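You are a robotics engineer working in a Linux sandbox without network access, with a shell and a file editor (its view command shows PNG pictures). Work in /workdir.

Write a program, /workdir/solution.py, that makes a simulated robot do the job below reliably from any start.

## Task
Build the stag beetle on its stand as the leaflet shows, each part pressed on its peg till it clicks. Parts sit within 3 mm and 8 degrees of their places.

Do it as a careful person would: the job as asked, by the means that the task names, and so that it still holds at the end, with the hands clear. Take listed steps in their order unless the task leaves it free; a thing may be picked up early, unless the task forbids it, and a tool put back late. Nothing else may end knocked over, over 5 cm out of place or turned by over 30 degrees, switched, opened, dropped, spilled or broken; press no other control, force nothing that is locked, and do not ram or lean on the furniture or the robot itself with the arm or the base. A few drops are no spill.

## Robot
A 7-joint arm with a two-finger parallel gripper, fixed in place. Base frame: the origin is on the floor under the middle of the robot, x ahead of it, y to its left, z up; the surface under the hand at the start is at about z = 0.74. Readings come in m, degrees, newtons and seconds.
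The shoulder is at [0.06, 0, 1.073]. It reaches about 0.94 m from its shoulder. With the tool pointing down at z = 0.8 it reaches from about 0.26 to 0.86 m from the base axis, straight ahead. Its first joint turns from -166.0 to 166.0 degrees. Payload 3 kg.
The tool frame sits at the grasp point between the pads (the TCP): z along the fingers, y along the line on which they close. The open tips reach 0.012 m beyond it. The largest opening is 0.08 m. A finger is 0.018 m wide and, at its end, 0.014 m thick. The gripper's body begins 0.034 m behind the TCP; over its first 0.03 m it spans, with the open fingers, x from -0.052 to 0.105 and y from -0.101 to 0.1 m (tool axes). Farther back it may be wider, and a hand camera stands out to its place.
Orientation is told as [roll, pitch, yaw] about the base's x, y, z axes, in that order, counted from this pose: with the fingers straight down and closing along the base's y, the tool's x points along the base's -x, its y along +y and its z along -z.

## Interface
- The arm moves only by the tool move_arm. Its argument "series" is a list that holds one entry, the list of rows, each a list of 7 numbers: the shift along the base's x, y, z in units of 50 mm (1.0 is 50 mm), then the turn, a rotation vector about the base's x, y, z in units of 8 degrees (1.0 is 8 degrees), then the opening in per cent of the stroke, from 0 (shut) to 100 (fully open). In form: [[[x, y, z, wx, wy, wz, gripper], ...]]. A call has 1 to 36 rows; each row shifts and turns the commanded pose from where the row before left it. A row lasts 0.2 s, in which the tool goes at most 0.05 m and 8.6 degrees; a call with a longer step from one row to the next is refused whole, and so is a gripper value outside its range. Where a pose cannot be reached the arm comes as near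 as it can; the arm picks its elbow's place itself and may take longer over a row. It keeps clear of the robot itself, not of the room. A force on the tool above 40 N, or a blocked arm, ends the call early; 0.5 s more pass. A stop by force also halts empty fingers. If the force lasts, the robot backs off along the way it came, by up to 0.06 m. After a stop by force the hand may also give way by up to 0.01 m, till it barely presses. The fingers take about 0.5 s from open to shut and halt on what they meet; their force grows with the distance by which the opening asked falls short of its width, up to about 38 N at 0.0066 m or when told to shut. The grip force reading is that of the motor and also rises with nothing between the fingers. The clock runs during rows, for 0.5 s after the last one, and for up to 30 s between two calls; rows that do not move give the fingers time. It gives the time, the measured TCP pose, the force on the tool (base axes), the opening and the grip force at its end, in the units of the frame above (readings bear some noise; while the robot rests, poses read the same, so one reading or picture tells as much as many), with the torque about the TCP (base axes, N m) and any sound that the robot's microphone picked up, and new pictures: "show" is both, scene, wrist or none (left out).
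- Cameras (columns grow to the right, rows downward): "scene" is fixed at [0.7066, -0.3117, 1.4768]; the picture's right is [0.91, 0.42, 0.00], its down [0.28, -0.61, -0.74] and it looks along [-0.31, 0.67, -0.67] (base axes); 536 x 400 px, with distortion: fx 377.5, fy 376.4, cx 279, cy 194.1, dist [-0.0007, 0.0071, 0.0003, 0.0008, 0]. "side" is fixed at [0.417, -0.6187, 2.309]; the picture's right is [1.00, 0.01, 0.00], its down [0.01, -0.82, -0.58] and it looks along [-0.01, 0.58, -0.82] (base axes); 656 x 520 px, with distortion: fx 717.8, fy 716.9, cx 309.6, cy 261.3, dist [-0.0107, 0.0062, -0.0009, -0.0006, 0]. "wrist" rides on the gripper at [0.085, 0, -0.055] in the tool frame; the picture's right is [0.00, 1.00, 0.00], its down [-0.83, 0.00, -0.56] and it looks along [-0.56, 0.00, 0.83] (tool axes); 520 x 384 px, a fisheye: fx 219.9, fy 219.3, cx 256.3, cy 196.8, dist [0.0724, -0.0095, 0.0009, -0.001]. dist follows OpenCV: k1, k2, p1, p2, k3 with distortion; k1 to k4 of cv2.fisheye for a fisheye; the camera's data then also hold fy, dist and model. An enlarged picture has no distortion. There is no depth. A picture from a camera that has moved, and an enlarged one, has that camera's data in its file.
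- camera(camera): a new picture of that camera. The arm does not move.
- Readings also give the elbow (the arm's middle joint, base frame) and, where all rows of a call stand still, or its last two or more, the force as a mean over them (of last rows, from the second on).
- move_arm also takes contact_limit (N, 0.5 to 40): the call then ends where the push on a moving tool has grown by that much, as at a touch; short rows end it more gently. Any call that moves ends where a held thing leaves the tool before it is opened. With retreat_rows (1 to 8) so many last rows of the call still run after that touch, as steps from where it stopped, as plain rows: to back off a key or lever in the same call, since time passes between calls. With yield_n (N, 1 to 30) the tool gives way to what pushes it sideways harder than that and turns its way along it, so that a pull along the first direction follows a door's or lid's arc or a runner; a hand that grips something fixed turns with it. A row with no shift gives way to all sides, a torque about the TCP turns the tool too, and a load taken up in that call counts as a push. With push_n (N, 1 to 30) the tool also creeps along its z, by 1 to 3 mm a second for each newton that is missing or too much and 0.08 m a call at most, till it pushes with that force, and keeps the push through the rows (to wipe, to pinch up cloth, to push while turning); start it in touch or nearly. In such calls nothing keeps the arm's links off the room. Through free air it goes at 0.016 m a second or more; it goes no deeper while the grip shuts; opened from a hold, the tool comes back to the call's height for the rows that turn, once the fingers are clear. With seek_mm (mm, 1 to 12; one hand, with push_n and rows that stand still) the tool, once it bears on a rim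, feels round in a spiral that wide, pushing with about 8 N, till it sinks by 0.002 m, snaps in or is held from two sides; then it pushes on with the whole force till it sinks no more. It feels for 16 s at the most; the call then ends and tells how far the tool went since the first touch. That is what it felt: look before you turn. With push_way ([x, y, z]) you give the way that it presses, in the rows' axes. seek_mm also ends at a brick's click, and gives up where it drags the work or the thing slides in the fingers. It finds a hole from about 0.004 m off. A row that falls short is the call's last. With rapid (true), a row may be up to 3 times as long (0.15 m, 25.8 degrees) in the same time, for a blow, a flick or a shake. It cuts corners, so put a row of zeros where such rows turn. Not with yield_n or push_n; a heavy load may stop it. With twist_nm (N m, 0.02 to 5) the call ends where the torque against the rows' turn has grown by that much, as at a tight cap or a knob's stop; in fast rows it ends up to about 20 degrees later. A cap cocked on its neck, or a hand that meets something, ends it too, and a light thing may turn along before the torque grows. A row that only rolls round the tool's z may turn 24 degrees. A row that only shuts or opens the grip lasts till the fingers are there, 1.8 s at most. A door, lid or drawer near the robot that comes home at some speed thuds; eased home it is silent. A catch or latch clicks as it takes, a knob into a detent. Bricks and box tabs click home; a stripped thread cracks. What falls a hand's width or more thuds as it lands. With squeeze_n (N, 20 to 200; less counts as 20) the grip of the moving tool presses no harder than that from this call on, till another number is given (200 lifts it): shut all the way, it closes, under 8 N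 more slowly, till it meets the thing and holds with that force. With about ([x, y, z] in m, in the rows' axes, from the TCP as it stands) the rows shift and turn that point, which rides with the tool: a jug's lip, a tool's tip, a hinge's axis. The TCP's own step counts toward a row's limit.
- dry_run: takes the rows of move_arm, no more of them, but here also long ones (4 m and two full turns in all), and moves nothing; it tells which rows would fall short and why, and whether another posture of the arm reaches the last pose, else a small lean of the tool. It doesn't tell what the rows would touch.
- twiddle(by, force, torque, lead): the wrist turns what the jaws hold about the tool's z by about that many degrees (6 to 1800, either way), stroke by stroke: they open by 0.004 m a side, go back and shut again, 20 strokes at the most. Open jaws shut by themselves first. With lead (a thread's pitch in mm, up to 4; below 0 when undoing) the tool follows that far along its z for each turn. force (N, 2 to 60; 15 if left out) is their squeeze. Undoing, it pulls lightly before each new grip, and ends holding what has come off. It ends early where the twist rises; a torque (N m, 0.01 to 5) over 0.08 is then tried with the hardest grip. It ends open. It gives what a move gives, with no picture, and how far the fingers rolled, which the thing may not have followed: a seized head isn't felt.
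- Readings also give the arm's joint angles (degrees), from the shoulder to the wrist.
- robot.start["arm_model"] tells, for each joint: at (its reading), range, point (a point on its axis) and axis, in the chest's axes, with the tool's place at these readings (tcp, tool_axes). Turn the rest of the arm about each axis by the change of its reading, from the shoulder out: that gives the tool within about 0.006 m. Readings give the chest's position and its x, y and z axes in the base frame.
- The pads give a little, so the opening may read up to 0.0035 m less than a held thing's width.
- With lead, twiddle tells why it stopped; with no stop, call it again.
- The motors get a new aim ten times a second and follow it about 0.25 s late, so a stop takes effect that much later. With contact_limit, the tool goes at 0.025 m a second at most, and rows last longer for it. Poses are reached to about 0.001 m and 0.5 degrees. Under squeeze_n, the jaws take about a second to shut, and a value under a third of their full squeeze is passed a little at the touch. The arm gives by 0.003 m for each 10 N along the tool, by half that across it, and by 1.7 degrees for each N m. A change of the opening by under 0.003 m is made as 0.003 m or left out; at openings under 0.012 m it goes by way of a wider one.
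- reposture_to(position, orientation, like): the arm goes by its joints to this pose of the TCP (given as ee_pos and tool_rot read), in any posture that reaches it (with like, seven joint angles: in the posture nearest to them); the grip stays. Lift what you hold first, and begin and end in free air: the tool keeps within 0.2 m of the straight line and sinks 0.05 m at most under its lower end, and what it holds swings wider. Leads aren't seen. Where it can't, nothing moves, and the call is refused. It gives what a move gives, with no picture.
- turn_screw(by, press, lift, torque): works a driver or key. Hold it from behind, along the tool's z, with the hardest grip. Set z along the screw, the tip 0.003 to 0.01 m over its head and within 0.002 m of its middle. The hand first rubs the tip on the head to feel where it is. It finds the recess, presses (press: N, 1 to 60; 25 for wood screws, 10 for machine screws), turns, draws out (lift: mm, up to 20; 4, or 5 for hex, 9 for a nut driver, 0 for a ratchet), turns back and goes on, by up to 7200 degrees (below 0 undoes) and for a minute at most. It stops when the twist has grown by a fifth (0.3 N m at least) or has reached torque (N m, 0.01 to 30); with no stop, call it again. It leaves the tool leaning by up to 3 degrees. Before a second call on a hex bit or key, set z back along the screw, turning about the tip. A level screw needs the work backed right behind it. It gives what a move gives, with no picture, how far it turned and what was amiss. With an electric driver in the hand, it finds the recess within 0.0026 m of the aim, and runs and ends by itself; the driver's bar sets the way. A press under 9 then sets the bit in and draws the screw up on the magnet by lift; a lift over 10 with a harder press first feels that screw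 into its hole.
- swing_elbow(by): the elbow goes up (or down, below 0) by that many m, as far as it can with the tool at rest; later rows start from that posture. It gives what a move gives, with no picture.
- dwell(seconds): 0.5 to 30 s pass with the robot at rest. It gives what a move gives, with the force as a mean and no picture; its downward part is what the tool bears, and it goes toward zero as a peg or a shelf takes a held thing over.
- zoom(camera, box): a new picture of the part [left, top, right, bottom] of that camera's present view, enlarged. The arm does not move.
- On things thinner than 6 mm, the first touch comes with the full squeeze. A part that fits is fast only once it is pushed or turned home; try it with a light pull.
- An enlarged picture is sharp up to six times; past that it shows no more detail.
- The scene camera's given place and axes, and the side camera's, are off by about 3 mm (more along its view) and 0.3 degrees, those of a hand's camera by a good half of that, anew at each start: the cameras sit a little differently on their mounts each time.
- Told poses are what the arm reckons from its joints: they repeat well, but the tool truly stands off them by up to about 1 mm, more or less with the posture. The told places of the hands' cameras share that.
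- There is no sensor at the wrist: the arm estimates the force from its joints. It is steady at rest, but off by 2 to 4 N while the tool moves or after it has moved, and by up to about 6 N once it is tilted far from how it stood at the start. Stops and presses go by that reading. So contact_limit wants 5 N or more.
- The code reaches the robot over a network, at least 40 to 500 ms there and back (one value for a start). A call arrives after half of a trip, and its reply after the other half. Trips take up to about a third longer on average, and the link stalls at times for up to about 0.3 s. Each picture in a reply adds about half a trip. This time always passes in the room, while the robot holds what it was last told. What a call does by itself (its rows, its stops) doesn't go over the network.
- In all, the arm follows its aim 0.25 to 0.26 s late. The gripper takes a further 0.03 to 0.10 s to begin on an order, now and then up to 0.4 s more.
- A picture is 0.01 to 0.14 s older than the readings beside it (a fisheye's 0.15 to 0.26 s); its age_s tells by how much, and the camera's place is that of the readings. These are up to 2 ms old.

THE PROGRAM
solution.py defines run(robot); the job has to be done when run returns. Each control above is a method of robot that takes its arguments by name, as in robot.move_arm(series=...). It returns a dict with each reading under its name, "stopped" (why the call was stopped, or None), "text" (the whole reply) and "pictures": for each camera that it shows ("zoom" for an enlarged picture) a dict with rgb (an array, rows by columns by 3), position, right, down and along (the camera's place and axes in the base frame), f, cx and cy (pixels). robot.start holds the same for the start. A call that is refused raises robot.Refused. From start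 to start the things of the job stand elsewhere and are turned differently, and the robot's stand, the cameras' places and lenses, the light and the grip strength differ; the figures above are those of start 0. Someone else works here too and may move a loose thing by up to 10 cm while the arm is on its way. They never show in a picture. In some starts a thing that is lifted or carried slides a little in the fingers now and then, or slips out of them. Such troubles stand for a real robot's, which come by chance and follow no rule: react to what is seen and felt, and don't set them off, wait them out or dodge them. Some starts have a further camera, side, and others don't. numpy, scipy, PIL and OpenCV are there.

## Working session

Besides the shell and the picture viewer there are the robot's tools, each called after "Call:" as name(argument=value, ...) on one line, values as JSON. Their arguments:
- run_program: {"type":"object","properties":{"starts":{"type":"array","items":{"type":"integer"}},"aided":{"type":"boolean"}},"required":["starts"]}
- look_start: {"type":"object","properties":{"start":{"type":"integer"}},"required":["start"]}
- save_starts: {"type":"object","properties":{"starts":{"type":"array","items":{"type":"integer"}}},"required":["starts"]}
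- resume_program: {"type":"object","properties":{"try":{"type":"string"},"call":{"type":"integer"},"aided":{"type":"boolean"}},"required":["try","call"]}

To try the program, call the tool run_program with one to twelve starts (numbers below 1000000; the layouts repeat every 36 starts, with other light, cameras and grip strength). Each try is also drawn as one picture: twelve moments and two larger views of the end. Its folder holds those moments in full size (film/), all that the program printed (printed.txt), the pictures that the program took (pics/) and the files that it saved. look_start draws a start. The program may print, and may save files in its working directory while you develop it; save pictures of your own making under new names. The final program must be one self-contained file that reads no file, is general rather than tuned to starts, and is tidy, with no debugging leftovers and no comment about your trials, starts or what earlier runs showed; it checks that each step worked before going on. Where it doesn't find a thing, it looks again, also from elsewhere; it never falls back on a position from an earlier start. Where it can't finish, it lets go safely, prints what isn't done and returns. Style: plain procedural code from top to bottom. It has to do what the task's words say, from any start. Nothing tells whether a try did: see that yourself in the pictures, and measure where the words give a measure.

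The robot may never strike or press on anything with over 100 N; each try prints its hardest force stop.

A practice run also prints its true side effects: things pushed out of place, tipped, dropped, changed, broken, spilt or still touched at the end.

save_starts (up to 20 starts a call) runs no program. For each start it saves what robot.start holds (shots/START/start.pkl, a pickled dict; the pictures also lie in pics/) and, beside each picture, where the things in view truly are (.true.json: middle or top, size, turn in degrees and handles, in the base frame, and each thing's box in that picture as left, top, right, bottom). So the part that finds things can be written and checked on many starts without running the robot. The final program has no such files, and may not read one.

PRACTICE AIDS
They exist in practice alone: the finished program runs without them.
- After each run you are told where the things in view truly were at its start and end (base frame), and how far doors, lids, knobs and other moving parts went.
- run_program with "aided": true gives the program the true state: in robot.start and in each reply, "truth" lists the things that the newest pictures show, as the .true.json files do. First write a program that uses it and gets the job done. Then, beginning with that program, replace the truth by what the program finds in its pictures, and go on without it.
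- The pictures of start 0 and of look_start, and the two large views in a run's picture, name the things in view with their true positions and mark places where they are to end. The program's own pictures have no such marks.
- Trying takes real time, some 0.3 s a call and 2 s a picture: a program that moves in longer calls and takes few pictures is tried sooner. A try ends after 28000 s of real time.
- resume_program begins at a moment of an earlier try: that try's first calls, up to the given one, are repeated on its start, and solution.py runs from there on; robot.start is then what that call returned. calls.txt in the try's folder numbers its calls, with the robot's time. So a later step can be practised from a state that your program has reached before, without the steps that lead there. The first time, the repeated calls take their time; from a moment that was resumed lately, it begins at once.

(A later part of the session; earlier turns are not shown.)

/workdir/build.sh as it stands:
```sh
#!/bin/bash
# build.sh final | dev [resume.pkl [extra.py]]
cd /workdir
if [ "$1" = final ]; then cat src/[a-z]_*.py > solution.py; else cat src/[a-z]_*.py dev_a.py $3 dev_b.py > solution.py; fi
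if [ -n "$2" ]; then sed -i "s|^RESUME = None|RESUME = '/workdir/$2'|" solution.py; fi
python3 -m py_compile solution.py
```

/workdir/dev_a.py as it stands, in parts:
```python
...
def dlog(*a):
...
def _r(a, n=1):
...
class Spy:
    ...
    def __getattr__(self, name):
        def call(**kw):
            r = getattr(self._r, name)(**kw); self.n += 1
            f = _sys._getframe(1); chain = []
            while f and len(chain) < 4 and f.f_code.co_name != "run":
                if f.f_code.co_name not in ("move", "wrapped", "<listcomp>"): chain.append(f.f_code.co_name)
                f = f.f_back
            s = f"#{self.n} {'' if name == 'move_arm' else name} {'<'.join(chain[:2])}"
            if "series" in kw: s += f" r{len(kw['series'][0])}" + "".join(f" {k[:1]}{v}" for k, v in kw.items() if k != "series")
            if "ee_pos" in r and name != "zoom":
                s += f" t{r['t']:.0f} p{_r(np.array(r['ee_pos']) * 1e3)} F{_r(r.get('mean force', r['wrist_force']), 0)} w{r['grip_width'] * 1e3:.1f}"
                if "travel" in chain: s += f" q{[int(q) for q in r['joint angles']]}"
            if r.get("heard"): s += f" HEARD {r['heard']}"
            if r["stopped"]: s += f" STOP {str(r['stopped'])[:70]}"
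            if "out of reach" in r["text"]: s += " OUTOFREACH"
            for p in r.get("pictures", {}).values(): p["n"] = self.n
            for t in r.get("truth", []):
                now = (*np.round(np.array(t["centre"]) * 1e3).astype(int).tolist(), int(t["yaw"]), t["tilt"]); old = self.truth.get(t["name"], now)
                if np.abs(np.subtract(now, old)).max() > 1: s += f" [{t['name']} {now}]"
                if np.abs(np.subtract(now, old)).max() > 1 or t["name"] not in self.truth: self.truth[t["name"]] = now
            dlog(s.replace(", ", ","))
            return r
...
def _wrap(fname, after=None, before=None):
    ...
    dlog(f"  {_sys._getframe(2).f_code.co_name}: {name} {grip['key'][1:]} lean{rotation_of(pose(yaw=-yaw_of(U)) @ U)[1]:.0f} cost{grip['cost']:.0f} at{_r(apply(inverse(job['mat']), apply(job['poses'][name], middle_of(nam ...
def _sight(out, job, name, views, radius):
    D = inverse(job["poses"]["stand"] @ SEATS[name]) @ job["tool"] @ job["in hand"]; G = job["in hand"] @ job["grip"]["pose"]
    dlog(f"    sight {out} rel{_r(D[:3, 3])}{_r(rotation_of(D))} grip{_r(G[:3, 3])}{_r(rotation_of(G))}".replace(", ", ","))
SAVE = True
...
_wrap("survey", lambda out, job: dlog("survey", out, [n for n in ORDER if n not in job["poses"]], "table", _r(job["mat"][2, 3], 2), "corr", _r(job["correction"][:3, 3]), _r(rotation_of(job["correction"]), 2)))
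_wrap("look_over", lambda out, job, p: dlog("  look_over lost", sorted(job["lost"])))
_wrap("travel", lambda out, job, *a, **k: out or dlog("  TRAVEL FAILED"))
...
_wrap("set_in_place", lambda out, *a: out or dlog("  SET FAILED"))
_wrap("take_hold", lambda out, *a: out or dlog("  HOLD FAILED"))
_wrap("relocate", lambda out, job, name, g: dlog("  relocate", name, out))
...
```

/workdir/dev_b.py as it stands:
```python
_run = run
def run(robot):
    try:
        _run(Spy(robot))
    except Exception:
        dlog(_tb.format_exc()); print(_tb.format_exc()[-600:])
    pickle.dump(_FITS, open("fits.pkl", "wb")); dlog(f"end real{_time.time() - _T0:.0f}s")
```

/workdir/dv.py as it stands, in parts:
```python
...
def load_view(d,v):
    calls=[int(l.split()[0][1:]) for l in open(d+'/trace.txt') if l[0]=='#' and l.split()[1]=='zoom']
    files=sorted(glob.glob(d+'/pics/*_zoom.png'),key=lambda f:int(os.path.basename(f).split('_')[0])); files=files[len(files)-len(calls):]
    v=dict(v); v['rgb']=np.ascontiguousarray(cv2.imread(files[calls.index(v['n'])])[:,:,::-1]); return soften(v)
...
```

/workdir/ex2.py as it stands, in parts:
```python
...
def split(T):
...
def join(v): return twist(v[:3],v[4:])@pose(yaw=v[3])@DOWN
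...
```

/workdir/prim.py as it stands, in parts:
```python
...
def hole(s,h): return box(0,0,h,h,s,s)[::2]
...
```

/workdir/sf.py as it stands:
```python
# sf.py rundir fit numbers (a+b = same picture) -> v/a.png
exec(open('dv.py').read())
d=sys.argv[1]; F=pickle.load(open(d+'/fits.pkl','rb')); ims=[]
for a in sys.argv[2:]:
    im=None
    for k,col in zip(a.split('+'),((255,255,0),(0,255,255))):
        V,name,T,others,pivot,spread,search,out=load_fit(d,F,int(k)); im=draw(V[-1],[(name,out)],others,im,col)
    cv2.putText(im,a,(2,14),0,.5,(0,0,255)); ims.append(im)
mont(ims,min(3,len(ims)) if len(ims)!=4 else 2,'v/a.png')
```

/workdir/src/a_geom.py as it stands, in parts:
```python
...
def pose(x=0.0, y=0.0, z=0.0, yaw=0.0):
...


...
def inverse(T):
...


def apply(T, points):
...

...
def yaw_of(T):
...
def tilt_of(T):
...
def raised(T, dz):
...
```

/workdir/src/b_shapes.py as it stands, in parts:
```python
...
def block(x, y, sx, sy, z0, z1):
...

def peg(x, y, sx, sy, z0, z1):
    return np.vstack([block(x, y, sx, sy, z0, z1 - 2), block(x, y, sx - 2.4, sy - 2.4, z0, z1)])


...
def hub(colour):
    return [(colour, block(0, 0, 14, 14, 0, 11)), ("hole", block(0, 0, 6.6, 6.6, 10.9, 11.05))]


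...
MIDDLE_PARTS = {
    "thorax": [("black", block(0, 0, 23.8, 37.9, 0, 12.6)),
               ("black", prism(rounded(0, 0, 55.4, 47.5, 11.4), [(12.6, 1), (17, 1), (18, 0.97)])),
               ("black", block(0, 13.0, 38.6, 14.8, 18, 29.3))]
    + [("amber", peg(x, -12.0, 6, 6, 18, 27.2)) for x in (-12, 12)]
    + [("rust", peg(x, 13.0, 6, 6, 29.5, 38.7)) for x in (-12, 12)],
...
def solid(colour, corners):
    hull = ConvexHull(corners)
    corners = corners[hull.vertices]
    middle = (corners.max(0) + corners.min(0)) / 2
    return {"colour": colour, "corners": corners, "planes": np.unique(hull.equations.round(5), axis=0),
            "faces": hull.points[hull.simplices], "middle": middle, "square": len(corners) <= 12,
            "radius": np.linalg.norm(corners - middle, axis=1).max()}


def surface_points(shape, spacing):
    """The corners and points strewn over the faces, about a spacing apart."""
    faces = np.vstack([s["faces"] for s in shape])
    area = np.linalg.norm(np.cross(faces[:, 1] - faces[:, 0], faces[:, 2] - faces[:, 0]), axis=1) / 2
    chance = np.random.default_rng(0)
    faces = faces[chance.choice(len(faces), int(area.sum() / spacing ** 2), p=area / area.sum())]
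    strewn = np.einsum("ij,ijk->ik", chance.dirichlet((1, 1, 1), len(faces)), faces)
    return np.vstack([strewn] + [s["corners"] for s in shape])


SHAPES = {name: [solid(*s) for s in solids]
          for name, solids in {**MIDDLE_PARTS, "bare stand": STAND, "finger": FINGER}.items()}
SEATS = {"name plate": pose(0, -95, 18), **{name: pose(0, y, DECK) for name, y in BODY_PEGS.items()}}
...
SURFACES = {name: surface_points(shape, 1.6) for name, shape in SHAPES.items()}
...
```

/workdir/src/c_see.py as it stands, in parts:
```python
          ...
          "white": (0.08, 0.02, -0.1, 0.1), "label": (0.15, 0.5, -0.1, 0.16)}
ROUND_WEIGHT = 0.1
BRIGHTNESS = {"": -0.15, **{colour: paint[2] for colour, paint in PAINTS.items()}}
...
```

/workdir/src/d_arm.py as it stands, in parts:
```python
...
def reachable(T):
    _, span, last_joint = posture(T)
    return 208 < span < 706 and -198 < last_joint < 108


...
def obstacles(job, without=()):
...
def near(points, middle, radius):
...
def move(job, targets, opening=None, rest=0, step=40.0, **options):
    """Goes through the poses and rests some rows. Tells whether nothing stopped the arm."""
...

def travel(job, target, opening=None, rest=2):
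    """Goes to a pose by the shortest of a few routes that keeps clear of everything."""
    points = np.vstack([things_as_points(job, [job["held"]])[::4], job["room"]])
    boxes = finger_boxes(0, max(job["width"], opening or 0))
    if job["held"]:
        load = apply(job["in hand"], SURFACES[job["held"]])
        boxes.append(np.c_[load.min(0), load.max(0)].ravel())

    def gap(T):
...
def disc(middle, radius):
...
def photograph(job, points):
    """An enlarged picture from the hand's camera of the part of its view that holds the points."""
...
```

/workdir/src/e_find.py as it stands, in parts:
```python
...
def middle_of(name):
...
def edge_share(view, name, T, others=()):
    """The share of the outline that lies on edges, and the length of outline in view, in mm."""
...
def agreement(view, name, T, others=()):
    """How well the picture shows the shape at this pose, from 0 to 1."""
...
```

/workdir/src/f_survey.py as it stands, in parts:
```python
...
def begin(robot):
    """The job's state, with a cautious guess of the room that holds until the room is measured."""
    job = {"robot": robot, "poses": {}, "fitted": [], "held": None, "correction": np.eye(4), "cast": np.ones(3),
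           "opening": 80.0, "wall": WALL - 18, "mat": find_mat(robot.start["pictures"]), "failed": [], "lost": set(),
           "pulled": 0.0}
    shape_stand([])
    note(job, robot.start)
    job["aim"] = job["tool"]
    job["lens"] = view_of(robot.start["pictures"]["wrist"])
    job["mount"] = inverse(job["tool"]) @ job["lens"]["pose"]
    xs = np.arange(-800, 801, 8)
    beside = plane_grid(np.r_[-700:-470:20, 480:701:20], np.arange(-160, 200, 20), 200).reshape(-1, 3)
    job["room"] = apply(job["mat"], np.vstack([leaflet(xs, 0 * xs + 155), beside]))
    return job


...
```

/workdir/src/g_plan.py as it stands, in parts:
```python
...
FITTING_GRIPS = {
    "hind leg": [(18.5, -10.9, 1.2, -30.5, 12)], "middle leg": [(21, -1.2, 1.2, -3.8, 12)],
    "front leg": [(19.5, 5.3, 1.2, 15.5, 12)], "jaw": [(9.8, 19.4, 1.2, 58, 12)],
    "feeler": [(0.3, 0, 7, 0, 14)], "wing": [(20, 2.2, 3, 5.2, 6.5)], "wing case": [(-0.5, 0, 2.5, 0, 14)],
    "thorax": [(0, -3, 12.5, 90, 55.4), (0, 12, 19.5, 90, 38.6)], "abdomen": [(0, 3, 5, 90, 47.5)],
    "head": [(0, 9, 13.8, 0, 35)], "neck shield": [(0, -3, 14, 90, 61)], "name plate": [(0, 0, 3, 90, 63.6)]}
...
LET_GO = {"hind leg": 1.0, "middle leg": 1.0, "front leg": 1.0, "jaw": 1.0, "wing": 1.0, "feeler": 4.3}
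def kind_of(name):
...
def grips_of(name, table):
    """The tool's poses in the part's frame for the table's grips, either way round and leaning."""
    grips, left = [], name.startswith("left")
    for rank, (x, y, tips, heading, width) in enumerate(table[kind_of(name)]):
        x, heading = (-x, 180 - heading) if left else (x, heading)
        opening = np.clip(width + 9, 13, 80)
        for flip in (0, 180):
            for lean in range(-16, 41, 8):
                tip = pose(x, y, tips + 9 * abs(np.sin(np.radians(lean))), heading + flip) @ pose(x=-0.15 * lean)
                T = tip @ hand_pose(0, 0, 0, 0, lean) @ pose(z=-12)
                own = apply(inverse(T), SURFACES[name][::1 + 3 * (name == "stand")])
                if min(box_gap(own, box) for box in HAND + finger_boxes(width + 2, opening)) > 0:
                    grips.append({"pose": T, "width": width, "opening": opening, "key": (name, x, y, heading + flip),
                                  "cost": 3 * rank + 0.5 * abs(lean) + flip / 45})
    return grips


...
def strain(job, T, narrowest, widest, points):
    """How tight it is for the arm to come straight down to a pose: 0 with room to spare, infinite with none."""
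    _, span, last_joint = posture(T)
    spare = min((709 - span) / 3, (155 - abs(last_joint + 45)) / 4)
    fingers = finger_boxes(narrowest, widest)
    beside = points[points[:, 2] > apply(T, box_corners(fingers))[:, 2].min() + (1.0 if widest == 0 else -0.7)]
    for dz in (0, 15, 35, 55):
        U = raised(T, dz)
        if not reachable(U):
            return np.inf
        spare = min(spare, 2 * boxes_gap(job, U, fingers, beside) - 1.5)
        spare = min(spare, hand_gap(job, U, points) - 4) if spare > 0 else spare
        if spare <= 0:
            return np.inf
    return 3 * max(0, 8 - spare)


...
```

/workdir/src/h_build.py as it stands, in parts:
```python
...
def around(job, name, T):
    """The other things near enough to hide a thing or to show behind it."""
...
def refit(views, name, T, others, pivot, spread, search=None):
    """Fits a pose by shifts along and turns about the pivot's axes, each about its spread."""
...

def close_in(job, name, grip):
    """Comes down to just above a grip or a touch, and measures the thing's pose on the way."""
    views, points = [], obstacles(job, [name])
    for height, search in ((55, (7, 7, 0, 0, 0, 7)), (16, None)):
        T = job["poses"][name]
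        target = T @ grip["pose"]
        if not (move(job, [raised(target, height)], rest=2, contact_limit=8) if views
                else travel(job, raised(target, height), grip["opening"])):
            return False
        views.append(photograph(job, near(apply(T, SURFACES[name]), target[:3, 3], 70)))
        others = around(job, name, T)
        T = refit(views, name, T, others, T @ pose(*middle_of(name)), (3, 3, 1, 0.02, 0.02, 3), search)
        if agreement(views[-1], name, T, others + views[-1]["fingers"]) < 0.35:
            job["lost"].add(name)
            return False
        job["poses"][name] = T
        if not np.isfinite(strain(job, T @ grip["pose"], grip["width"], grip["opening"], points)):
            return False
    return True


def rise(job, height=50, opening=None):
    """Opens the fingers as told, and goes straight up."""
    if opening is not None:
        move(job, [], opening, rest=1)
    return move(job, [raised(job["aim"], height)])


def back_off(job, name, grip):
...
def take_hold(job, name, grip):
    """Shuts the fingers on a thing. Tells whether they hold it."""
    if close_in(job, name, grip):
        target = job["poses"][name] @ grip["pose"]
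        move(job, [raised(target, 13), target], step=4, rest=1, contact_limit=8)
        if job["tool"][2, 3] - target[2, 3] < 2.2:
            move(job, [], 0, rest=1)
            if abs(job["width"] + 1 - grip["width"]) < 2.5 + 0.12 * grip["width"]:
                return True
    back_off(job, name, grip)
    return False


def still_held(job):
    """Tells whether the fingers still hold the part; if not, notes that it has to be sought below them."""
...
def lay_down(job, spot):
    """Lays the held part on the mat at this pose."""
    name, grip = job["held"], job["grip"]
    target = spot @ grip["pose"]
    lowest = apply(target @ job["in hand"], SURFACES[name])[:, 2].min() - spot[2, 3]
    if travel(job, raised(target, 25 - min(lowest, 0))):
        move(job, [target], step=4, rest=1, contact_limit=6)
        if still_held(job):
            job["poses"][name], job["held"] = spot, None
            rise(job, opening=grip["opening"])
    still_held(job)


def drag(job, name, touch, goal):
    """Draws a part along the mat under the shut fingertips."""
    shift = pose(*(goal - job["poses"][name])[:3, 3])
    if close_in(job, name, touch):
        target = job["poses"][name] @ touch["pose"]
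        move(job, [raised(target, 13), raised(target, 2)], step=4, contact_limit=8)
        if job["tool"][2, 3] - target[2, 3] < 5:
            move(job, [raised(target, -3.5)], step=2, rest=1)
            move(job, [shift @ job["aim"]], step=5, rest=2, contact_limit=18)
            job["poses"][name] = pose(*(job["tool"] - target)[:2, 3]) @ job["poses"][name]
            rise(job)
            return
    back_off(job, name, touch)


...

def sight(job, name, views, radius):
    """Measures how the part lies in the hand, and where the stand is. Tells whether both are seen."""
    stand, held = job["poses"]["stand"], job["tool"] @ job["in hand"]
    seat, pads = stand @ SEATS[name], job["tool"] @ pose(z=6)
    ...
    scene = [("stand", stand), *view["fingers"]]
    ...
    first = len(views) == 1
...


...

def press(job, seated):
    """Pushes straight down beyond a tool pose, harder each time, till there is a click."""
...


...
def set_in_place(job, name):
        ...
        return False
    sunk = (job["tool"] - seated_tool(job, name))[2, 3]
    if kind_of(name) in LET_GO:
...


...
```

View /workdir/v/a.png

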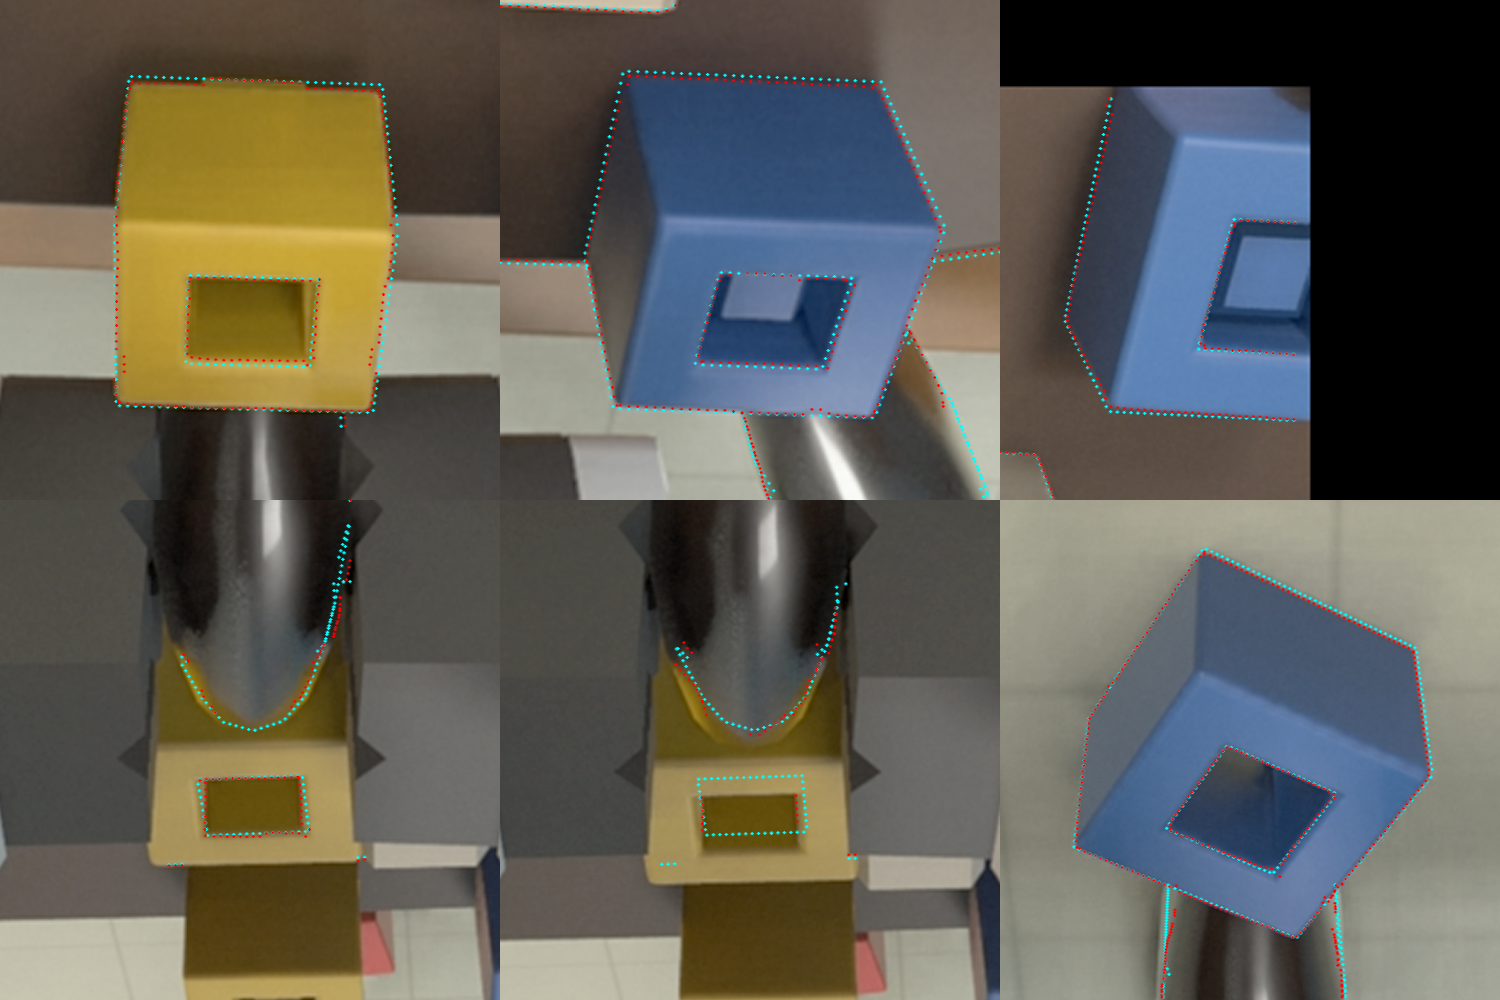

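```bash
cd /workdir
cat refit.py
```

```text
exec(open('dv.py').read())
import re
def entry(kind):
    s=open('src/b_shapes.py').read(); i=s.index('\n    "%s": '%kind)+len('\n    "%s": '%kind); m=re.search(r',\n(    "|\})',s[i:]); return s,i,i+m.start()
def datasets(kind):
    out=[]
    names=[kind] if kind in MIDDLE_PARTS else ['left '+kind,'right '+kind]
    for n in names:
        out+=[(n,V,T) for V,T in oldsets(n)]
        for f in glob.glob('runs/015_*/log.pkl'):
            L=pickle.load(open(f,'rb'))
            if n in L: out.append((n,[soften(v) for v in L[n][1]],L[n][0]))
    return out
def refit(kind,radii=(12,8,6,4,3,3,2),write=True,sd=1.0):
    s,i,j=entry(kind); text=s[i:j]
    toks=list(re.finditer(r'(?<![\w.])-?\d+\.?\d*',text)); vals=np.array([float(t.group()) for t in toks])
    def fixed(t):
        before=text[:t.start()]
        return t.group() in('0','1') or (t.group()=='6' and before.rfind('peg(')>before.rfind(')')) or 'for x in' in before[-18:]
    free=[k for k,t in enumerate(toks) if not fixed(t)]
    isk=[0<vals[k]<1 and ', 1)' in text[text.rfind('[',0,toks[k].start()):toks[k].start()] for k in free]
    def render(v,fmt):
        o=text
        for k,x,sc in sorted(zip(free,v,isk),reverse=True): o=o[:toks[k].start()]+fmt(x,sc,k)+o[toks[k].end():]
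        return o
    code=compile('('+render(vals[free],lambda x,sc,k:'_v[%d]'%free.index(k))+')','e','eval')
    def build(v): return eval(code,{**globals(),'_v':v})
    D=[(n,V,settle(V,n,T)) for n,V,T in datasets(kind)]; D=[(n,[v],T) for n,V,T in D for v in V]
    x0=np.r_[vals[free],np.zeros(4*len(D))]; sig=np.r_[[0.04*sd if k else sd for k in isk],[.25,.25,.25,.12]*len(D)]; x=x0.copy(); m=len(free)
    for rad in radii:
        raw=build(x[:m]); off=np.cumsum([0]+[len(c) for _,c in raw]); W=np.vstack([c for _,c in raw]); M=[]
        for g,(n,V,T) in enumerate(D):
            mir=np.array([-1 if n.startswith('left') else 1,1,1]); SHAPES[n]=[solid(c,p*mir) for c,p in raw]
            Tg=T@pose(*x[m+4*g:][[0,1,3,2]])
            for v in V:
                A=[];B=[];F=[]
                for k,(c,p) in enumerate(raw):
                    px=project(v,apply(Tg,p*mir)); a=cv2.convexHull(px.astype(np.float32),returnPoints=False)[:,0]; b=np.roll(a,-1); A.append(a+off[k]);B.append(b+off[k])
                A,B=np.concatenate(A),np.concatenate(B)
                P,N,q,ok=nearest_edges(v,n,Tg,v['fingers'],rad); P,N,q=P[ok]*mir,N[ok],q[ok]
                e=W[B]-W[A]; f=np.clip(np.einsum('ijk,jk->ij',P[:,None]-W[A],e)/((e*e).sum(1)+1e-9),0,1); d=np.linalg.norm(W[A]+f[...,None]*e-P[:,None],axis=2); k=d.argmin(1)
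                M.append((g,v,mir,A[k],B[k],f[np.arange(len(k)),k][:,None],N,q))
        def res(x):
            W=np.vstack([c for _,c in build(x[:m])])
            return np.concatenate([((project(v,apply(D[g][2]@pose(*x[m+4*g:][[0,1,3,2]]),(W[A]*(1-F)+W[B]*F)*mir))-q)*N).sum(1) for g,v,mir,A,B,F,N,q in M])
        r=res(x); st=0*x; J=np.zeros((len(r),len(x))); G=np.concatenate([[mm[0]]*len(mm[3]) for mm in M]).astype(int)
        for k in range(m): J[:,k]=(res(x+1e-3*np.eye(len(x))[k])-r)/1e-3
        for k in range(4): d=0*x; d[m+k::4]=1e-3; J[np.arange(len(r)),m+4*G+k]=(res(x+d)-r)/1e-3
        for _ in range(4):
            w=.3/(1+((r+J@st)/(rad*.4))**2)**2; st=-np.linalg.solve(J.T@(J*w[:,None])+np.diag(sig**-2),J.T@(w*r)+(x-x0)/sig**2)
        x=x+st
    new=render(x[:m],lambda x,sc,k:('%.2f' if sc else '%.1f')%x)
    print(kind,len(D),'median px %.2f 90%% %.2f'%tuple(np.percentile(abs(r),[50,90])),'sd',x[m:].reshape(-1,4).std(0).round(2),'max change',abs(x-x0)[:m].max().round(1))
    if write: s,i,j=entry(kind); open('src/b_shapes.py','w').write(s[:i]+new+s[j:])
    ims=[]
    for g,(n,V,T) in list(enumerate(D))[-6:]: ims+=[crop(v,n,T@pose(*x[m+4*g:][[0,1,3,2]]),290) for v in V]
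    return (ims+[0*ims[0]]*6)[:6]
if __name__=='__main__':
    ims=[]
    for k in sys.argv[1:]: ims+=refit(k)
    mont(ims,6,'v/a.png')
```

```bash
cd /workdir; python3 - <<'EOF'
s=open('src/b_shapes.py').read()
s=s.replace('''def peg(x, y''','''def bevelled(x, y, sx, sy, z0, z1, b=0.5):
    return np.vstack([block(x, y, sx, sy - 2 * b, z0 + b, z1 - b), block(x, y, sx - 2 * b, sy, z0 + b, z1 - b),
                      block(x, y, sx - 2 * b, sy - 2 * b, z0, z1)])


def peg(x, y''')
s=s.replace('[(colour, block(0, 0, 14, 14, 0, 11)), ("hole", block(0, 0, 6.6, 6.6, 10.9, 11.05))]','[(colour, bevelled(0, 0, 14, 14, 0, 11)), ("hole", block(0, 0, 6.4, 6.4, 10.9, 11.02))]')
s=s.replace('''"square": len(corners) <= 12,''','''"square": len(corners) <= 24 and (abs(hull.equations[:, :2]) > 0.9999).any(0).all(),''')
s=s.replace('''            "faces": hull.points[hull.simplices], "middle": middle, "square"''','''            "square"''').replace('''            "radius": np.linalg.norm(corners - middle, axis=1).max()}''','''            "faces": hull.points[hull.simplices], "middle": middle,
            "radius": np.linalg.norm(corners - middle, axis=1).max()}''')
open('src/b_shapes.py','w').write(s)

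s=open('src/c_see.py').read()
s=s.replace('''    chance = np.random.default_rng(0)
    for scale in (1, 0.4, 0.15):
        votes = ndimage.gaussian_filter1d(strength / (strength + 2), 0.16 * reach * scale)''','''    chance, weight = np.random.default_rng(0), 1 + 2 * np.vstack([kinds[:, 1:] for _, _, kinds in outlines])
    for scale in (1, 0.4, 0.15):
        votes = ndimage.gaussian_filter1d(weight * strength / (strength + 2), 0.16 * reach * scale)''')
s=s.replace('ROUND_WEIGHT = 0.1','ROUND_WEIGHT = 0.15')
open('src/c_see.py','w').write(s)

s=open('src/d_arm.py').read()
s=s.replace('-198 < last_joint < 108','-203 < last_joint < 113')
open('src/d_arm.py','w').write(s)

s=open('src/g_plan.py').read()
s=s.replace('(155 - abs(last_joint + 45)) / 4','(160 - abs(last_joint + 45)) / 1.5')
s=s.replace('''"cost": 3 * rank + 0.5 * abs(lean) + flip / 45})''','''"cost": 3 * rank + 0.5 * abs(lean) + (flip / 12 if hub_hidden else 0)})''')
s=s.replace('''    grips, left = [], name.startswith("left")
''','''    grips, left = [], name.startswith("left")
    hub_hidden = table is FITTING_GRIPS and name not in MIDDLE_PARTS
''')
open('src/g_plan.py','w').write(s)

s=open('src/f_survey.py').read()
s=s.replace('"pulled": 0.0}','"pulled": 0.0, "levels": [], "stand levels": []}')
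open('src/f_survey.py','w').write(s)

s=open('src/h_build.py').read()
old=s[s.index('def close_in'):s.index('def rise')]
new='''def close_in(job, name, grip):
    """Comes down to just above a grip or a touch, and measures the thing's pose on the way."""
    views, points = [], obstacles(job, [name])
    for height, search in ((55, (7, 7, 0, 0, 0, 7)), (16, None)):
        T = job["poses"][name]
        target = T @ grip["pose"]
        if not (move(job, [raised(target, height)], rest=2, contact_limit=8) if views
                else travel(job, raised(target, height), grip["opening"], rest=4)):
            return False
        views.append(photograph(job, near(apply(T, SURFACES[name]), target[:3, 3], 70)))
        others, middle = around(job, name, T), pose(*middle_of(name))
        level = job["mat"][2, 3]
        if not search:
            job["levels"].append(refit(views, name, T, others, T @ middle, (3, 3, 1, 0.02, 0.02, 3))[2, 3])
            job["mat"][2, 3] = np.median(job["levels"] + [level])
            level = job["mat"][2, 3] + np.clip(0.6 * (job["levels"][-1] - job["mat"][2, 3]), -0.5, 0.5)
        T = pose(*T[:2, 3], level, yaw_of(T))
        T = refit(views[-1:], name, T, others, T @ middle, (3, 3, 0.01, 0.01, 0.01, 3), search)
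        if agreement(views[-1], name, T, others + views[-1]["fingers"]) < 0.35:
            job["lost"].add(name)
            return False
        job["poses"][name] = T
        if not np.isfinite(strain(job, T @ grip["pose"], grip["width"], grip["opening"], points)):
            return False
    return True


'''
s=s.replace(old,new)
old=s[s.index('def sight'):s.index('def press(')]
new='''def sight(job, name, radius, pitch=0.0):
    """A picture from which it is measured how the part lies in the hand and where the stand is, or None."""
    stand, held = job["poses"]["stand"], job["tool"] @ job["in hand"]
    seat, pads = stand @ SEATS[name], job["tool"] @ pose(z=6)
    view = photograph(job, np.vstack([disc(apply(held, (0, 0, 8)), radius), disc(seat[:3, 3], radius)]))
    scene = [("stand", stand), *view["fingers"]]
    fits = [refit([view], name, held, scene[:1], pads, (1, 1, 0.02, 0.1, 0.1 + pitch / 3, 2), (2, 1.5, 0, 0, pitch, 2))]
    if edge_share(view, name, fits[0], scene)[0] < 0.6:
        fits.append(refit([view], name, held, scene[:1], pads, (4, 1, 2, 1, 10, 2), (7, 1, 4, 0, 20, 2)))
    shares = [edge_share(view, name, T, scene)[0] for T in fits]
    held = fits[-1] if shares[-1] > shares[0] + 0.12 else fits[0]
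    job["in hand"] = inverse(job["tool"]) @ held
    view["fingers"].append((name, held))
    stand = refit([view], "stand", stand, [], seat, (2, 2, 0.01, 0.01, 0.01, 1),
                  np.multiply((6, 6, 0, 0, 0, 3), 1 if radius > 50 else 0.3).tolist())
    if edge_share(view, "stand", stand, view["fingers"])[0] < 0.35:
        job["lost"].add("stand")
        return None
    job["poses"]["stand"] = pose(*stand[:2, 3], job["poses"]["stand"][2, 3], yaw_of(stand))
    return view if max(shares) > 0.35 else None


def level_stand(job, name, views):
    """Measures the stand's height from two pictures, and goes by the middle one of all such measurements."""
    stand = job["poses"]["stand"]
    seat = stand @ SEATS[name]
    job["stand levels"].append(refit(views, "stand", stand, [], seat, (2, 2, 1, 0.01, 0.01, 1))[2, 3])
    stand = pose(*stand[:2, 3], np.median(job["stand levels"]), yaw_of(stand))
    job["poses"]["stand"] = refit(views, "stand", stand, [], seat, (2, 2, 0.01, 0.01, 0.01, 1))


def off_seat(job, name):
    """The held part's pose as seen from its seat."""
    return inverse(job["poses"]["stand"] @ SEATS[name]) @ job["tool"] @ job["in hand"]


def seated_tool(job, name):
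    return job["poses"]["stand"] @ SEATS[name] @ inverse(job["in hand"])


def wiggle_down(job, target, top, bottom):
    """Lines the part up just above the peg's top and goes down in small circles, so that the peg finds the hole."""
    for height in (top + 2.5, top + 1.5, None):
        aim = pose(*(job["aim"] - job["tool"])[:3, 3].clip(-1, 1)) @ target
        if height:
            move(job, [raised(aim, height)], step=2, rest=2, contact_limit=6)
    circles = [pose(1.1 * np.cos(1.25 * k), 1.1 * np.sin(1.25 * k), z) @ aim
               for k, z in enumerate(np.linspace(top + 0.5, top - 4, 26))]
    move(job, circles + [raised(aim, bottom)], step=1.5, rest=3, contact_limit=12)


def lower_onto_peg(job, name):
    """Carries the held part to its peg and lowers it most of the way. Tells whether it sits on the peg."""
    top = 6.5 if name == "name plate" else 8 if name in MIDDLE_PARTS else 9
    for attempt in range(3):
        target = seated_tool(job, name)
        if not (move(job, [raised(job["aim"], 14), raised(target, 45)], rest=4) if attempt
                else travel(job, raised(target, 45), rest=4)):
            return False
        above = sight(job, name, 55, 10 if attempt else 0)
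        target = seated_tool(job, name)
        points = near(obstacles(job), target[:3, 3], 380)
        if (not above or tilt_of(job["in hand"] @ job["grip"]["pose"]) > 14
                or not np.isfinite(strain(job, raised(target, 8), job["width"], job["width"], points))
                or not move(job, [raised(target, top + 4)], rest=2, contact_limit=8)):
            return False
        close = sight(job, name, 36)
        if not close:
            return False
        level_stand(job, name, [above, close])
        wiggle_down(job, seated_tool(job, name), top, max(top - 5.5, LET_GO.get(kind_of(name), 0)))
        if not still_held(job):
            return False
        if sight(job, name, 45, 12 if kind_of(name) in LET_GO else 0):
            off = off_seat(job, name)
            if np.hypot(*off[:2, 3]) < 2.5 and off[2, 3] < top - 3.2 and tilt_of(off) < 6:
                return True
    return False


'''
s=s.replace(old,new)
s=s.replace('''    sunk = (job["tool"] - seated_tool(job, name))[2, 3]''','''    sunk = off_seat(job, name)[2, 3]''')
open('src/h_build.py','w').write(s)
s=open('dev_a.py').read()
s=s.replace('def _sight(out, job, name, views, radius):','def _sight(out, job, name, radius, pitch=0):').replace('sight {out} rel','sight {bool(out)} rel')
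s=s.replace('''_wrap("look_over"''','''_wrap("level_stand", lambda out, job, *a: dlog("    levels", _r(job["levels"][-1], 2), _r(job["mat"][2, 3], 2), "stand", _r(job["stand levels"][-1], 2), _r(job["poses"]["stand"][2, 3], 2)))
_wrap("look_over"''')
open('dev_a.py','w').write(s)
EOF
python3 -c "
exec(open('dv.py').read())
for n in SHAPES:
    if not n.startswith('left'): print(n,''.join('1' if s['square'] else '0' for s in SHAPES[n]))"
cat > tr.py <<'EOF'
# tr.py rundir [from to] : compact digest of a trace
import sys,re
d=sys.argv[1]; L=open(d+'/trace.txt').read().split('\n')
if len(sys.argv)>2:
    a,b=int(sys.argv[2]),int(sys.argv[3]); n=0
    for l in L:
        if l.startswith('#'): n=int(l.split()[0][1:])
        if a<=n<=b and ' zoom ' not in l and ('-f' in sys.argv or not l.startswith('    fit')): print(re.sub(r'STOP stopped in row (\d+): the force on the tool changed by as much as was aske',r'CONTACT\1',l)[:230])
    sys.exit()
out=''; sh=[]
for l in L:
    if l.startswith('=='): w=l.split(' real'); out+='\n'+w[0][3:]+' #'+l.split('call')[-1]+(' lost'+l.split('lost')[1].split(' call')[0] if 'lost[]' not in l else '')+':'
    elif l.startswith('survey') or l.startswith('end'): out+='\n'+l
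    elif l.startswith('    sight'):
        m=re.match(r'    sight (\w+) rel\[(.*?)\]\[(.*?)\] grip\[(.*?)\]\[(.*?)\]',l); z=float(m[2].split(',')[2])
        if m[1]=='False': out+=' NOSIGHT'
        if z<9.5 or float(m[3].split(',')[1])>5: out+=f' rel[{m[2]}] p{m[5].split(",")[1]} s{sh[-2]}/{sh[-1]}'
    elif l.startswith('    fit'): sh.append(l.split('share ')[1][1:])
    elif l.startswith('    levels'): w=l.split(); out+=f' z{w[1][2:]}/{w[4][2:]}' if '-z' in sys.argv[0:] or 1 else ''
    elif l.startswith('  take_hold') or l.startswith('  drag'):
        m=re.match(r'  (\w+): (.*?) \((.*?)\) lean(\S+) cost(\S+)',l); out+=f" {m[1][:4]}({'' if m[2] in out.split(chr(10))[-1][:20] else m[2]+' '}h{float(m[3].split(',')[2]):.0f} l{m[4]} c{m[5]})"
    elif l.startswith('  ') and 'look_over' not in l and not l.startswith('    '): out+=' '+l.strip()
    elif l.startswith('  look_over'): out+=' look'
    elif l.startswith('#'):
        n=l.split()[0]
        if 'HEARD' in l: out+=' '+l.split('HEARD ')[1].split(' STOP')[0].split(' [')[0]+(re.search(r'F\[.*?,.*?,(.*?)\]',l)[1] if ' F[' in l else '')
        if 'STOP' in l: out+=f' {n}:'+('contact' if 'changed by as much' in l else l.split('STOP ')[1][14:70])+'@'+l.split()[1].split('<')[0]
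        if 'OUTOFREACH' in l: out+=f' {n}:OUTOFREACH'
    elif l.strip(): out+='\n'+l
print(out)
EOF
./build.sh dev
```

```text
thorax 1011111
abdomen 10
head 11000
neck shield 101111
name plate 11
bare stand 011111111111111111
finger 111
right hind leg 110000000
right middle leg 110000000
right front leg 110000000
right jaw 1100000000
right feeler 110000
right wing 110000
right wing case 1100
stand 011111111111111111
```

Call:
run_program(starts=[0], aided=true)

```text
start 0: the program ran to its end; ended at 387 s after 223 calls; force stops 0; side effects: none; picture: runs/022_start0/film.png
truly, at the start (base frame, m): beetle stand middle [0.375, 0.421, 0.762], turned -46.0 degrees; beetle abdomen middle [0.602, 0.143, 0.751], turned 125.0 degrees; beetle thorax middle [0.085, 0.627, 0.759], turned -55.0 degrees; neck shield middle [0.778, 0.36, 0.754], turned -4.0 degrees; beetle head middle [0.011, 0.684, 0.752], turned 142.0 degrees; name plate middle [0.732, 0.197, 0.747], turned 129.0 degrees; left front leg middle [0.315, 0.544, 0.746], turned -37.0 degrees; left middle leg middle [0.189, 0.582, 0.746], turned -51.0 degrees; left hind leg middle [0.222, 0.47, 0.746], turned -75.0 degrees; left jaw middle [0.253, 0.714, 0.746], turned -138.0 degrees; left feeler middle [0.23, 0.649, 0.746], turned -45.0 degrees; left wing middle [0.362, 0.624, 0.745], turned -44.0 degrees; left wing case middle [0.137, 0.769, 0.748], turned -148.0 degrees; right front leg middle [0.516, 0.374, 0.746], turned -54.0 degrees; right middle leg middle [0.528, 0.213, 0.746], turned -36.0 degrees; right hind leg middle [0.445, 0.249, 0.746], turned -6.0 degrees
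truly, at the end (base frame, m): beetle stand middle [0.375, 0.421, 0.762], turned -46.0 degrees; beetle abdomen middle [0.602, 0.143, 0.751], turned 125.0 degrees; beetle thorax middle [0.085, 0.627, 0.759], turned -55.0 degrees; neck shield middle [0.778, 0.36, 0.754], turned -4.0 degrees; beetle head middle [0.011, 0.684, 0.752], turned 142.0 degrees; name plate middle [0.732, 0.197, 0.747], turned 129.0 degrees; left front leg middle [0.315, 0.544, 0.746], turned -37.0 degrees; left middle leg middle [0.327, 0.465, 0.782], turned -46.0 degrees; left hind leg middle [0.302, 0.422, 0.782], turned -46.0 degrees; left jaw middle [0.253, 0.714, 0.746], turned -138.0 degrees; left feeler middle [0.23, 0.649, 0.746], turned -45.0 degrees; left wing middle [0.362, 0.624, 0.745], turned -44.0 degrees; left wing case middle [0.137, 0.769, 0.748], turned -148.0 degrees; right front leg middle [0.516, 0.374, 0.746], turned -54.0 degrees; right middle leg middle [0.417, 0.371, 0.782], turned -46.0 degrees; right hind leg middle [0.372, 0.348, 0.782], turned -46.0 degrees
Not fitted: left front leg, right front leg, left jaw, right jaw, left feeler, right feeler, thorax, abdomen, head, neck shield, name plate, left wing, right wing, left wing case, right wing case
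```

```bash
cd /workdir; python3 tr.py runs/022_start0
```

```text
survey True [] table 740.65 corr [0.1, -2.0, 2.4] [0.06, -0.03, -0.0]
left hind leg #30: take(h210 l0 c0) z1.06/0.56 rel[0.6,0.4,3.4] p1.7 s.82/.88 snap22.0
right hind leg #55: take(h-30 l24 c12) z0.58/0.49 rel[-0.1,0.3,2.9] p2.2 s.93/.93 #71:contact@set_in_place snap23.0
left middle leg #80: take(h184 l0 c12) z0.62/0.1 rel[0.9,0.2,4.2] p1.6 s.88/.86 snap22.0
right middle leg #105: take(h-4 l0 c12) z9.66/0.38 rel[-0.1,0.2,5.1] p3.3 s.67/.88 snap25.0
left front leg #131: take(h164 l16 c24) look HOLD FAILED
left front leg #140: take(h164 l16 c24) look HOLD FAILED
left front leg #149: take(h164 l16 c24) look HOLD FAILED
left front leg #158: take(h164 l16 c24) look HOLD FAILED
left front leg #167: take(h164 l16 c24) look HOLD FAILED
left front leg #176: take(h164 l16 c24) look HOLD FAILED
left front leg #185: take(h164 l24 c28) look HOLD FAILED
left front leg #194: take(h164 l24 c28) look HOLD FAILED
left front leg #203: take(h164 l16 c24) look HOLD FAILED
left front leg #212: take(h164 l16 c24) look HOLD FAILED
end real345s
```

```bash
cd /workdir; python3 tr.py runs/022_start0 131 150 -f
```

```text
#131  rise<press_with_fingertips r1 t244 p[401.9,421.0,825.3] F[-0.0,1.0,0.0] w0.0
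== left front leg real237s lost[] call131
  take_hold: left front leg (-19.5, 5.3, 164.5) lean16 cost24 at[-142.0, 9.0, 6.0]
#132  travel<close_in r28 t252 p[308.4,517.6,813.8] F[0.0,-1.0,1.0] w21.1 q[55,31,12,114,-29,46,-38]
    fit44 left front leg [0.18,-0.17,-0.0] [0.0,-0.0,-0.0] share 0.96
#134  close_in<take_hold r3 c8 t255 p[308.4,517.3,774.4] F[1.0,-2.0,2.0] w21.1
    fit45 left front leg [-0.12,0.02,-0.35] [0.0,-0.0,0.1] share 0.91
    fit46 left front leg [-0.01,0.05,-0.0] [0.0,-0.0,0.0] share 0.91
#136  take_hold<pick_up r6 c8 t258 p[308.8,516.9,758.4] F[1.0,-2.0,1.0] w21.1
#137  rise<back_off r1 t258 p[308.8,516.9,758.5] F[1.0,-2.0,1.0] w21.1
#138  rise<back_off r2 t259 p[308.0,516.9,808.6] F[1.0,-1.0,0.0] w21.1
#139  travel<look_at r6 t261 p[282.4,588.1,947.3] F[-0.0,-2.0,2.0] w21.1 q[63,31,13,92,-27,76,-39]
  look_over lost []
  HOLD FAILED
== left front leg real249s lost[] call140
  take_hold: left front leg (-19.5, 5.3, 164.5) lean16 cost24 at[-142.0, 9.0, 6.0]
#141  travel<close_in r8 t266 p[308.0,517.2,814.3] F[1.0,-1.0,0.0] w21.1 q[54,31,12,114,-29,46,-38]
    fit47 left front leg [0.1,-0.18,0.0] [0.0,-0.0,-0.4] share 0.96
#143  close_in<take_hold r3 c8 t269 p[308.0,516.7,775.0] F[1.0,-3.0,2.0] w21.1
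    fit48 left front leg [0.11,-0.06,0.36] [-0.0,-0.0,-0.1] share 0.90
    fit49 left front leg [-0.02,-0.2,-0.0] [0.0,0.0,-0.0] share 0.91
#145  take_hold<pick_up r6 c8 t271 p[308.2,517.0,759.2] F[0.0,-2.0,0.0] w21.1
#146  rise<back_off r1 t272 p[308.2,516.9,759.3] F[0.0,-2.0,0.0] w21.1
#147  rise<back_off r2 t273 p[307.6,516.4,809.6] F[1.0,-1.0,2.0] w21.1
#148  travel<look_at r6 t275 p[283.3,588.3,947.6] F[1.0,-2.0,2.0] w21.1 q[63,31,14,92,-27,76,-39]
  look_over lost []
  HOLD FAILED
== left front leg real259s lost[] call149
  take_hold: left front leg (-19.5, 5.3, 164.5) lean16 cost24 at[-142.0, 9.0, 7.0]
#150  travel<close_in r8 t279 p[308.3,517.3,814.3] F[0.0,-2.0,2.0] w21.1 q[55,31,11,114,-28,46,-39]
```

```bash
cd /workdir; python3 - <<'EOF'
s=open('src/d_arm.py').read()
s=s.replace('''def travel(job''','''def led(job, T):
    """The pose to ask for so that the tool, which trails its aim a little, comes to T."""
    return pose(*np.clip((job["aim"] - job["tool"])[:3, 3], (-1.2, -1.2, -2.6), 1.2)) @ T


def travel(job''')
open('src/d_arm.py','w').write(s)
s=open('src/h_build.py').read()
s=s.replace('''        move(job, [raised(target, 13), target], step=4, rest=1, contact_limit=8)
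''','''        aim = led(job, target)
        move(job, [raised(aim, 13), aim], step=4, rest=1, contact_limit=8)
''')
s=s.replace('''        move(job, [raised(target, 13), raised(target, 2)], step=4, contact_limit=8)
        if job["tool"][2, 3] - target[2, 3] < 5:
            move(job, [raised(target, -3.5)], step=2, rest=1)''','''        aim = led(job, target)
        move(job, [raised(aim, 13), raised(aim, 1)], step=4, contact_limit=8)
        if job["tool"][2, 3] - target[2, 3] < 4:
            move(job, [raised(aim, -2.5)], step=2, rest=1)''')
s=s.replace('''    for height in (top + 2.5, top + 1.5, None):
        aim = pose(*(job["aim"] - job["tool"])[:3, 3].clip(-1, 1)) @ target
        if height:
            move(job, [raised(aim, height)], step=2, rest=2, contact_limit=6)
''','''    for height in (top + 2.5, top + 1.5):
        move(job, [led(job, raised(target, height))], step=2, rest=2, contact_limit=6)
    aim = led(job, target)
''')
s=s.replace('''        move(job, [target], step=4, rest=1, contact_limit=6)
        if still_held''','''        move(job, [raised(target, 6)], contact_limit=6)
        move(job, [led(job, raised(target, 0.5))], step=2, rest=1, contact_limit=6)
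        if still_held''')
open('src/h_build.py','w').write(s)
EOF
./build.sh dev runs/022_start0/job131.pkl
```

```text
(no output)
```

Call:
resume_program(try="022_start0", call=131, aided=true)

```text
start 0: the program ran to its end; ended at 583 s after 204 calls; force stops 0; side effects: none; picture: runs/023_start0/film.png
truly, at the start (base frame, m): beetle stand middle [0.375, 0.421, 0.762], turned -46.0 degrees; beetle abdomen middle [0.602, 0.143, 0.751], turned 125.0 degrees; beetle thorax middle [0.085, 0.627, 0.759], turned -55.0 degrees; neck shield middle [0.778, 0.36, 0.754], turned -4.0 degrees; beetle head middle [0.011, 0.684, 0.752], turned 142.0 degrees; name plate middle [0.732, 0.197, 0.747], turned 129.0 degrees; left front leg middle [0.315, 0.544, 0.746], turned -37.0 degrees; left middle leg middle [0.189, 0.582, 0.746], turned -51.0 degrees; left hind leg middle [0.222, 0.47, 0.746], turned -75.0 degrees; left jaw middle [0.253, 0.714, 0.746], turned -138.0 degrees; left feeler middle [0.23, 0.649, 0.746], turned -45.0 degrees; left wing middle [0.362, 0.624, 0.745], turned -44.0 degrees; left wing case middle [0.137, 0.769, 0.748], turned -148.0 degrees; right front leg middle [0.516, 0.374, 0.746], turned -54.0 degrees; right middle leg middle [0.528, 0.213, 0.746], turned -36.0 degrees; right hind leg middle [0.445, 0.249, 0.746], turned -6.0 degrees
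truly, at the end (base frame, m): beetle stand middle [0.375, 0.421, 0.762], turned -47.0 degrees; beetle abdomen middle [0.602, 0.143, 0.751], turned 125.0 degrees; beetle thorax middle [0.085, 0.627, 0.759], turned -55.0 degrees; neck shield middle [0.778, 0.36, 0.754], turned -4.0 degrees; beetle head middle [0.011, 0.684, 0.752], turned 142.0 degrees; name plate middle [0.732, 0.197, 0.747], turned 129.0 degrees; left front leg middle [0.398, 0.515, 0.782], turned -47.0 degrees; left middle leg middle [0.327, 0.464, 0.782], turned -47.0 degrees; left hind leg middle [0.302, 0.422, 0.782], turned -47.0 degrees; left jaw middle [0.453, 0.521, 0.78], turned -47.0 degrees; left feeler middle [0.23, 0.649, 0.746], turned -45.0 degrees; left wing middle [0.362, 0.624, 0.745], turned -44.0 degrees; left wing case middle [0.137, 0.769, 0.748], turned -148.0 degrees; right front leg middle [0.471, 0.439, 0.782], turned -46.0 degrees; right middle leg middle [0.417, 0.37, 0.782], turned -46.0 degrees; right hind leg middle [0.372, 0.348, 0.782], turned -47.0 degrees
Not fitted: left jaw, right jaw, left feeler, right feeler, thorax, abdomen, head, neck shield, name plate, left wing, right wing, left wing case, right wing case
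```

```bash
cd /workdir; python3 tr.py runs/023_start0
```

```text
left front leg #131: take(h164 l16 c24) z0.5/0.42 rel[0.1,0.2,4.2] p3.9 s.90/.87 snap24.0
right front leg #157: take(h16 l16 c24) z0.04/0.69 rel[0.0,-0.3,3.3] p1.1 s.88/.86 snap23.0
left jaw #183: take(h122 l0 c0) z0.41/0.23 rel[0.4,-0.0,3.6] p1.3 s.86/.83 SET FAILED
left jaw #225 lost['left jaw']: look look look take(h122 l0 c0) look HOLD FAILED
left jaw #237 lost['left jaw']: look look look take(h122 l0 c0) look HOLD FAILED
left jaw #249 lost['left jaw']: look look look take(h122 l0 c0) look HOLD FAILED
left jaw #261 lost['left jaw']: look look look take(h122 l0 c0) look HOLD FAILED
left jaw #273 lost['left jaw']: look look look take(h122 l0 c0) look HOLD FAILED
left jaw #285 lost['left jaw']: look look look take(h122 l0 c0) look HOLD FAILED
left jaw #297 lost['left jaw']: look look look take(h122 l0 c0) look HOLD FAILED
left jaw #309 lost['left jaw']: look look look take(h122 l0 c0) look HOLD FAILED
left jaw #321 lost['left jaw']: look look look take(h122 l0 c0) look HOLD FAILED
end real476s
```

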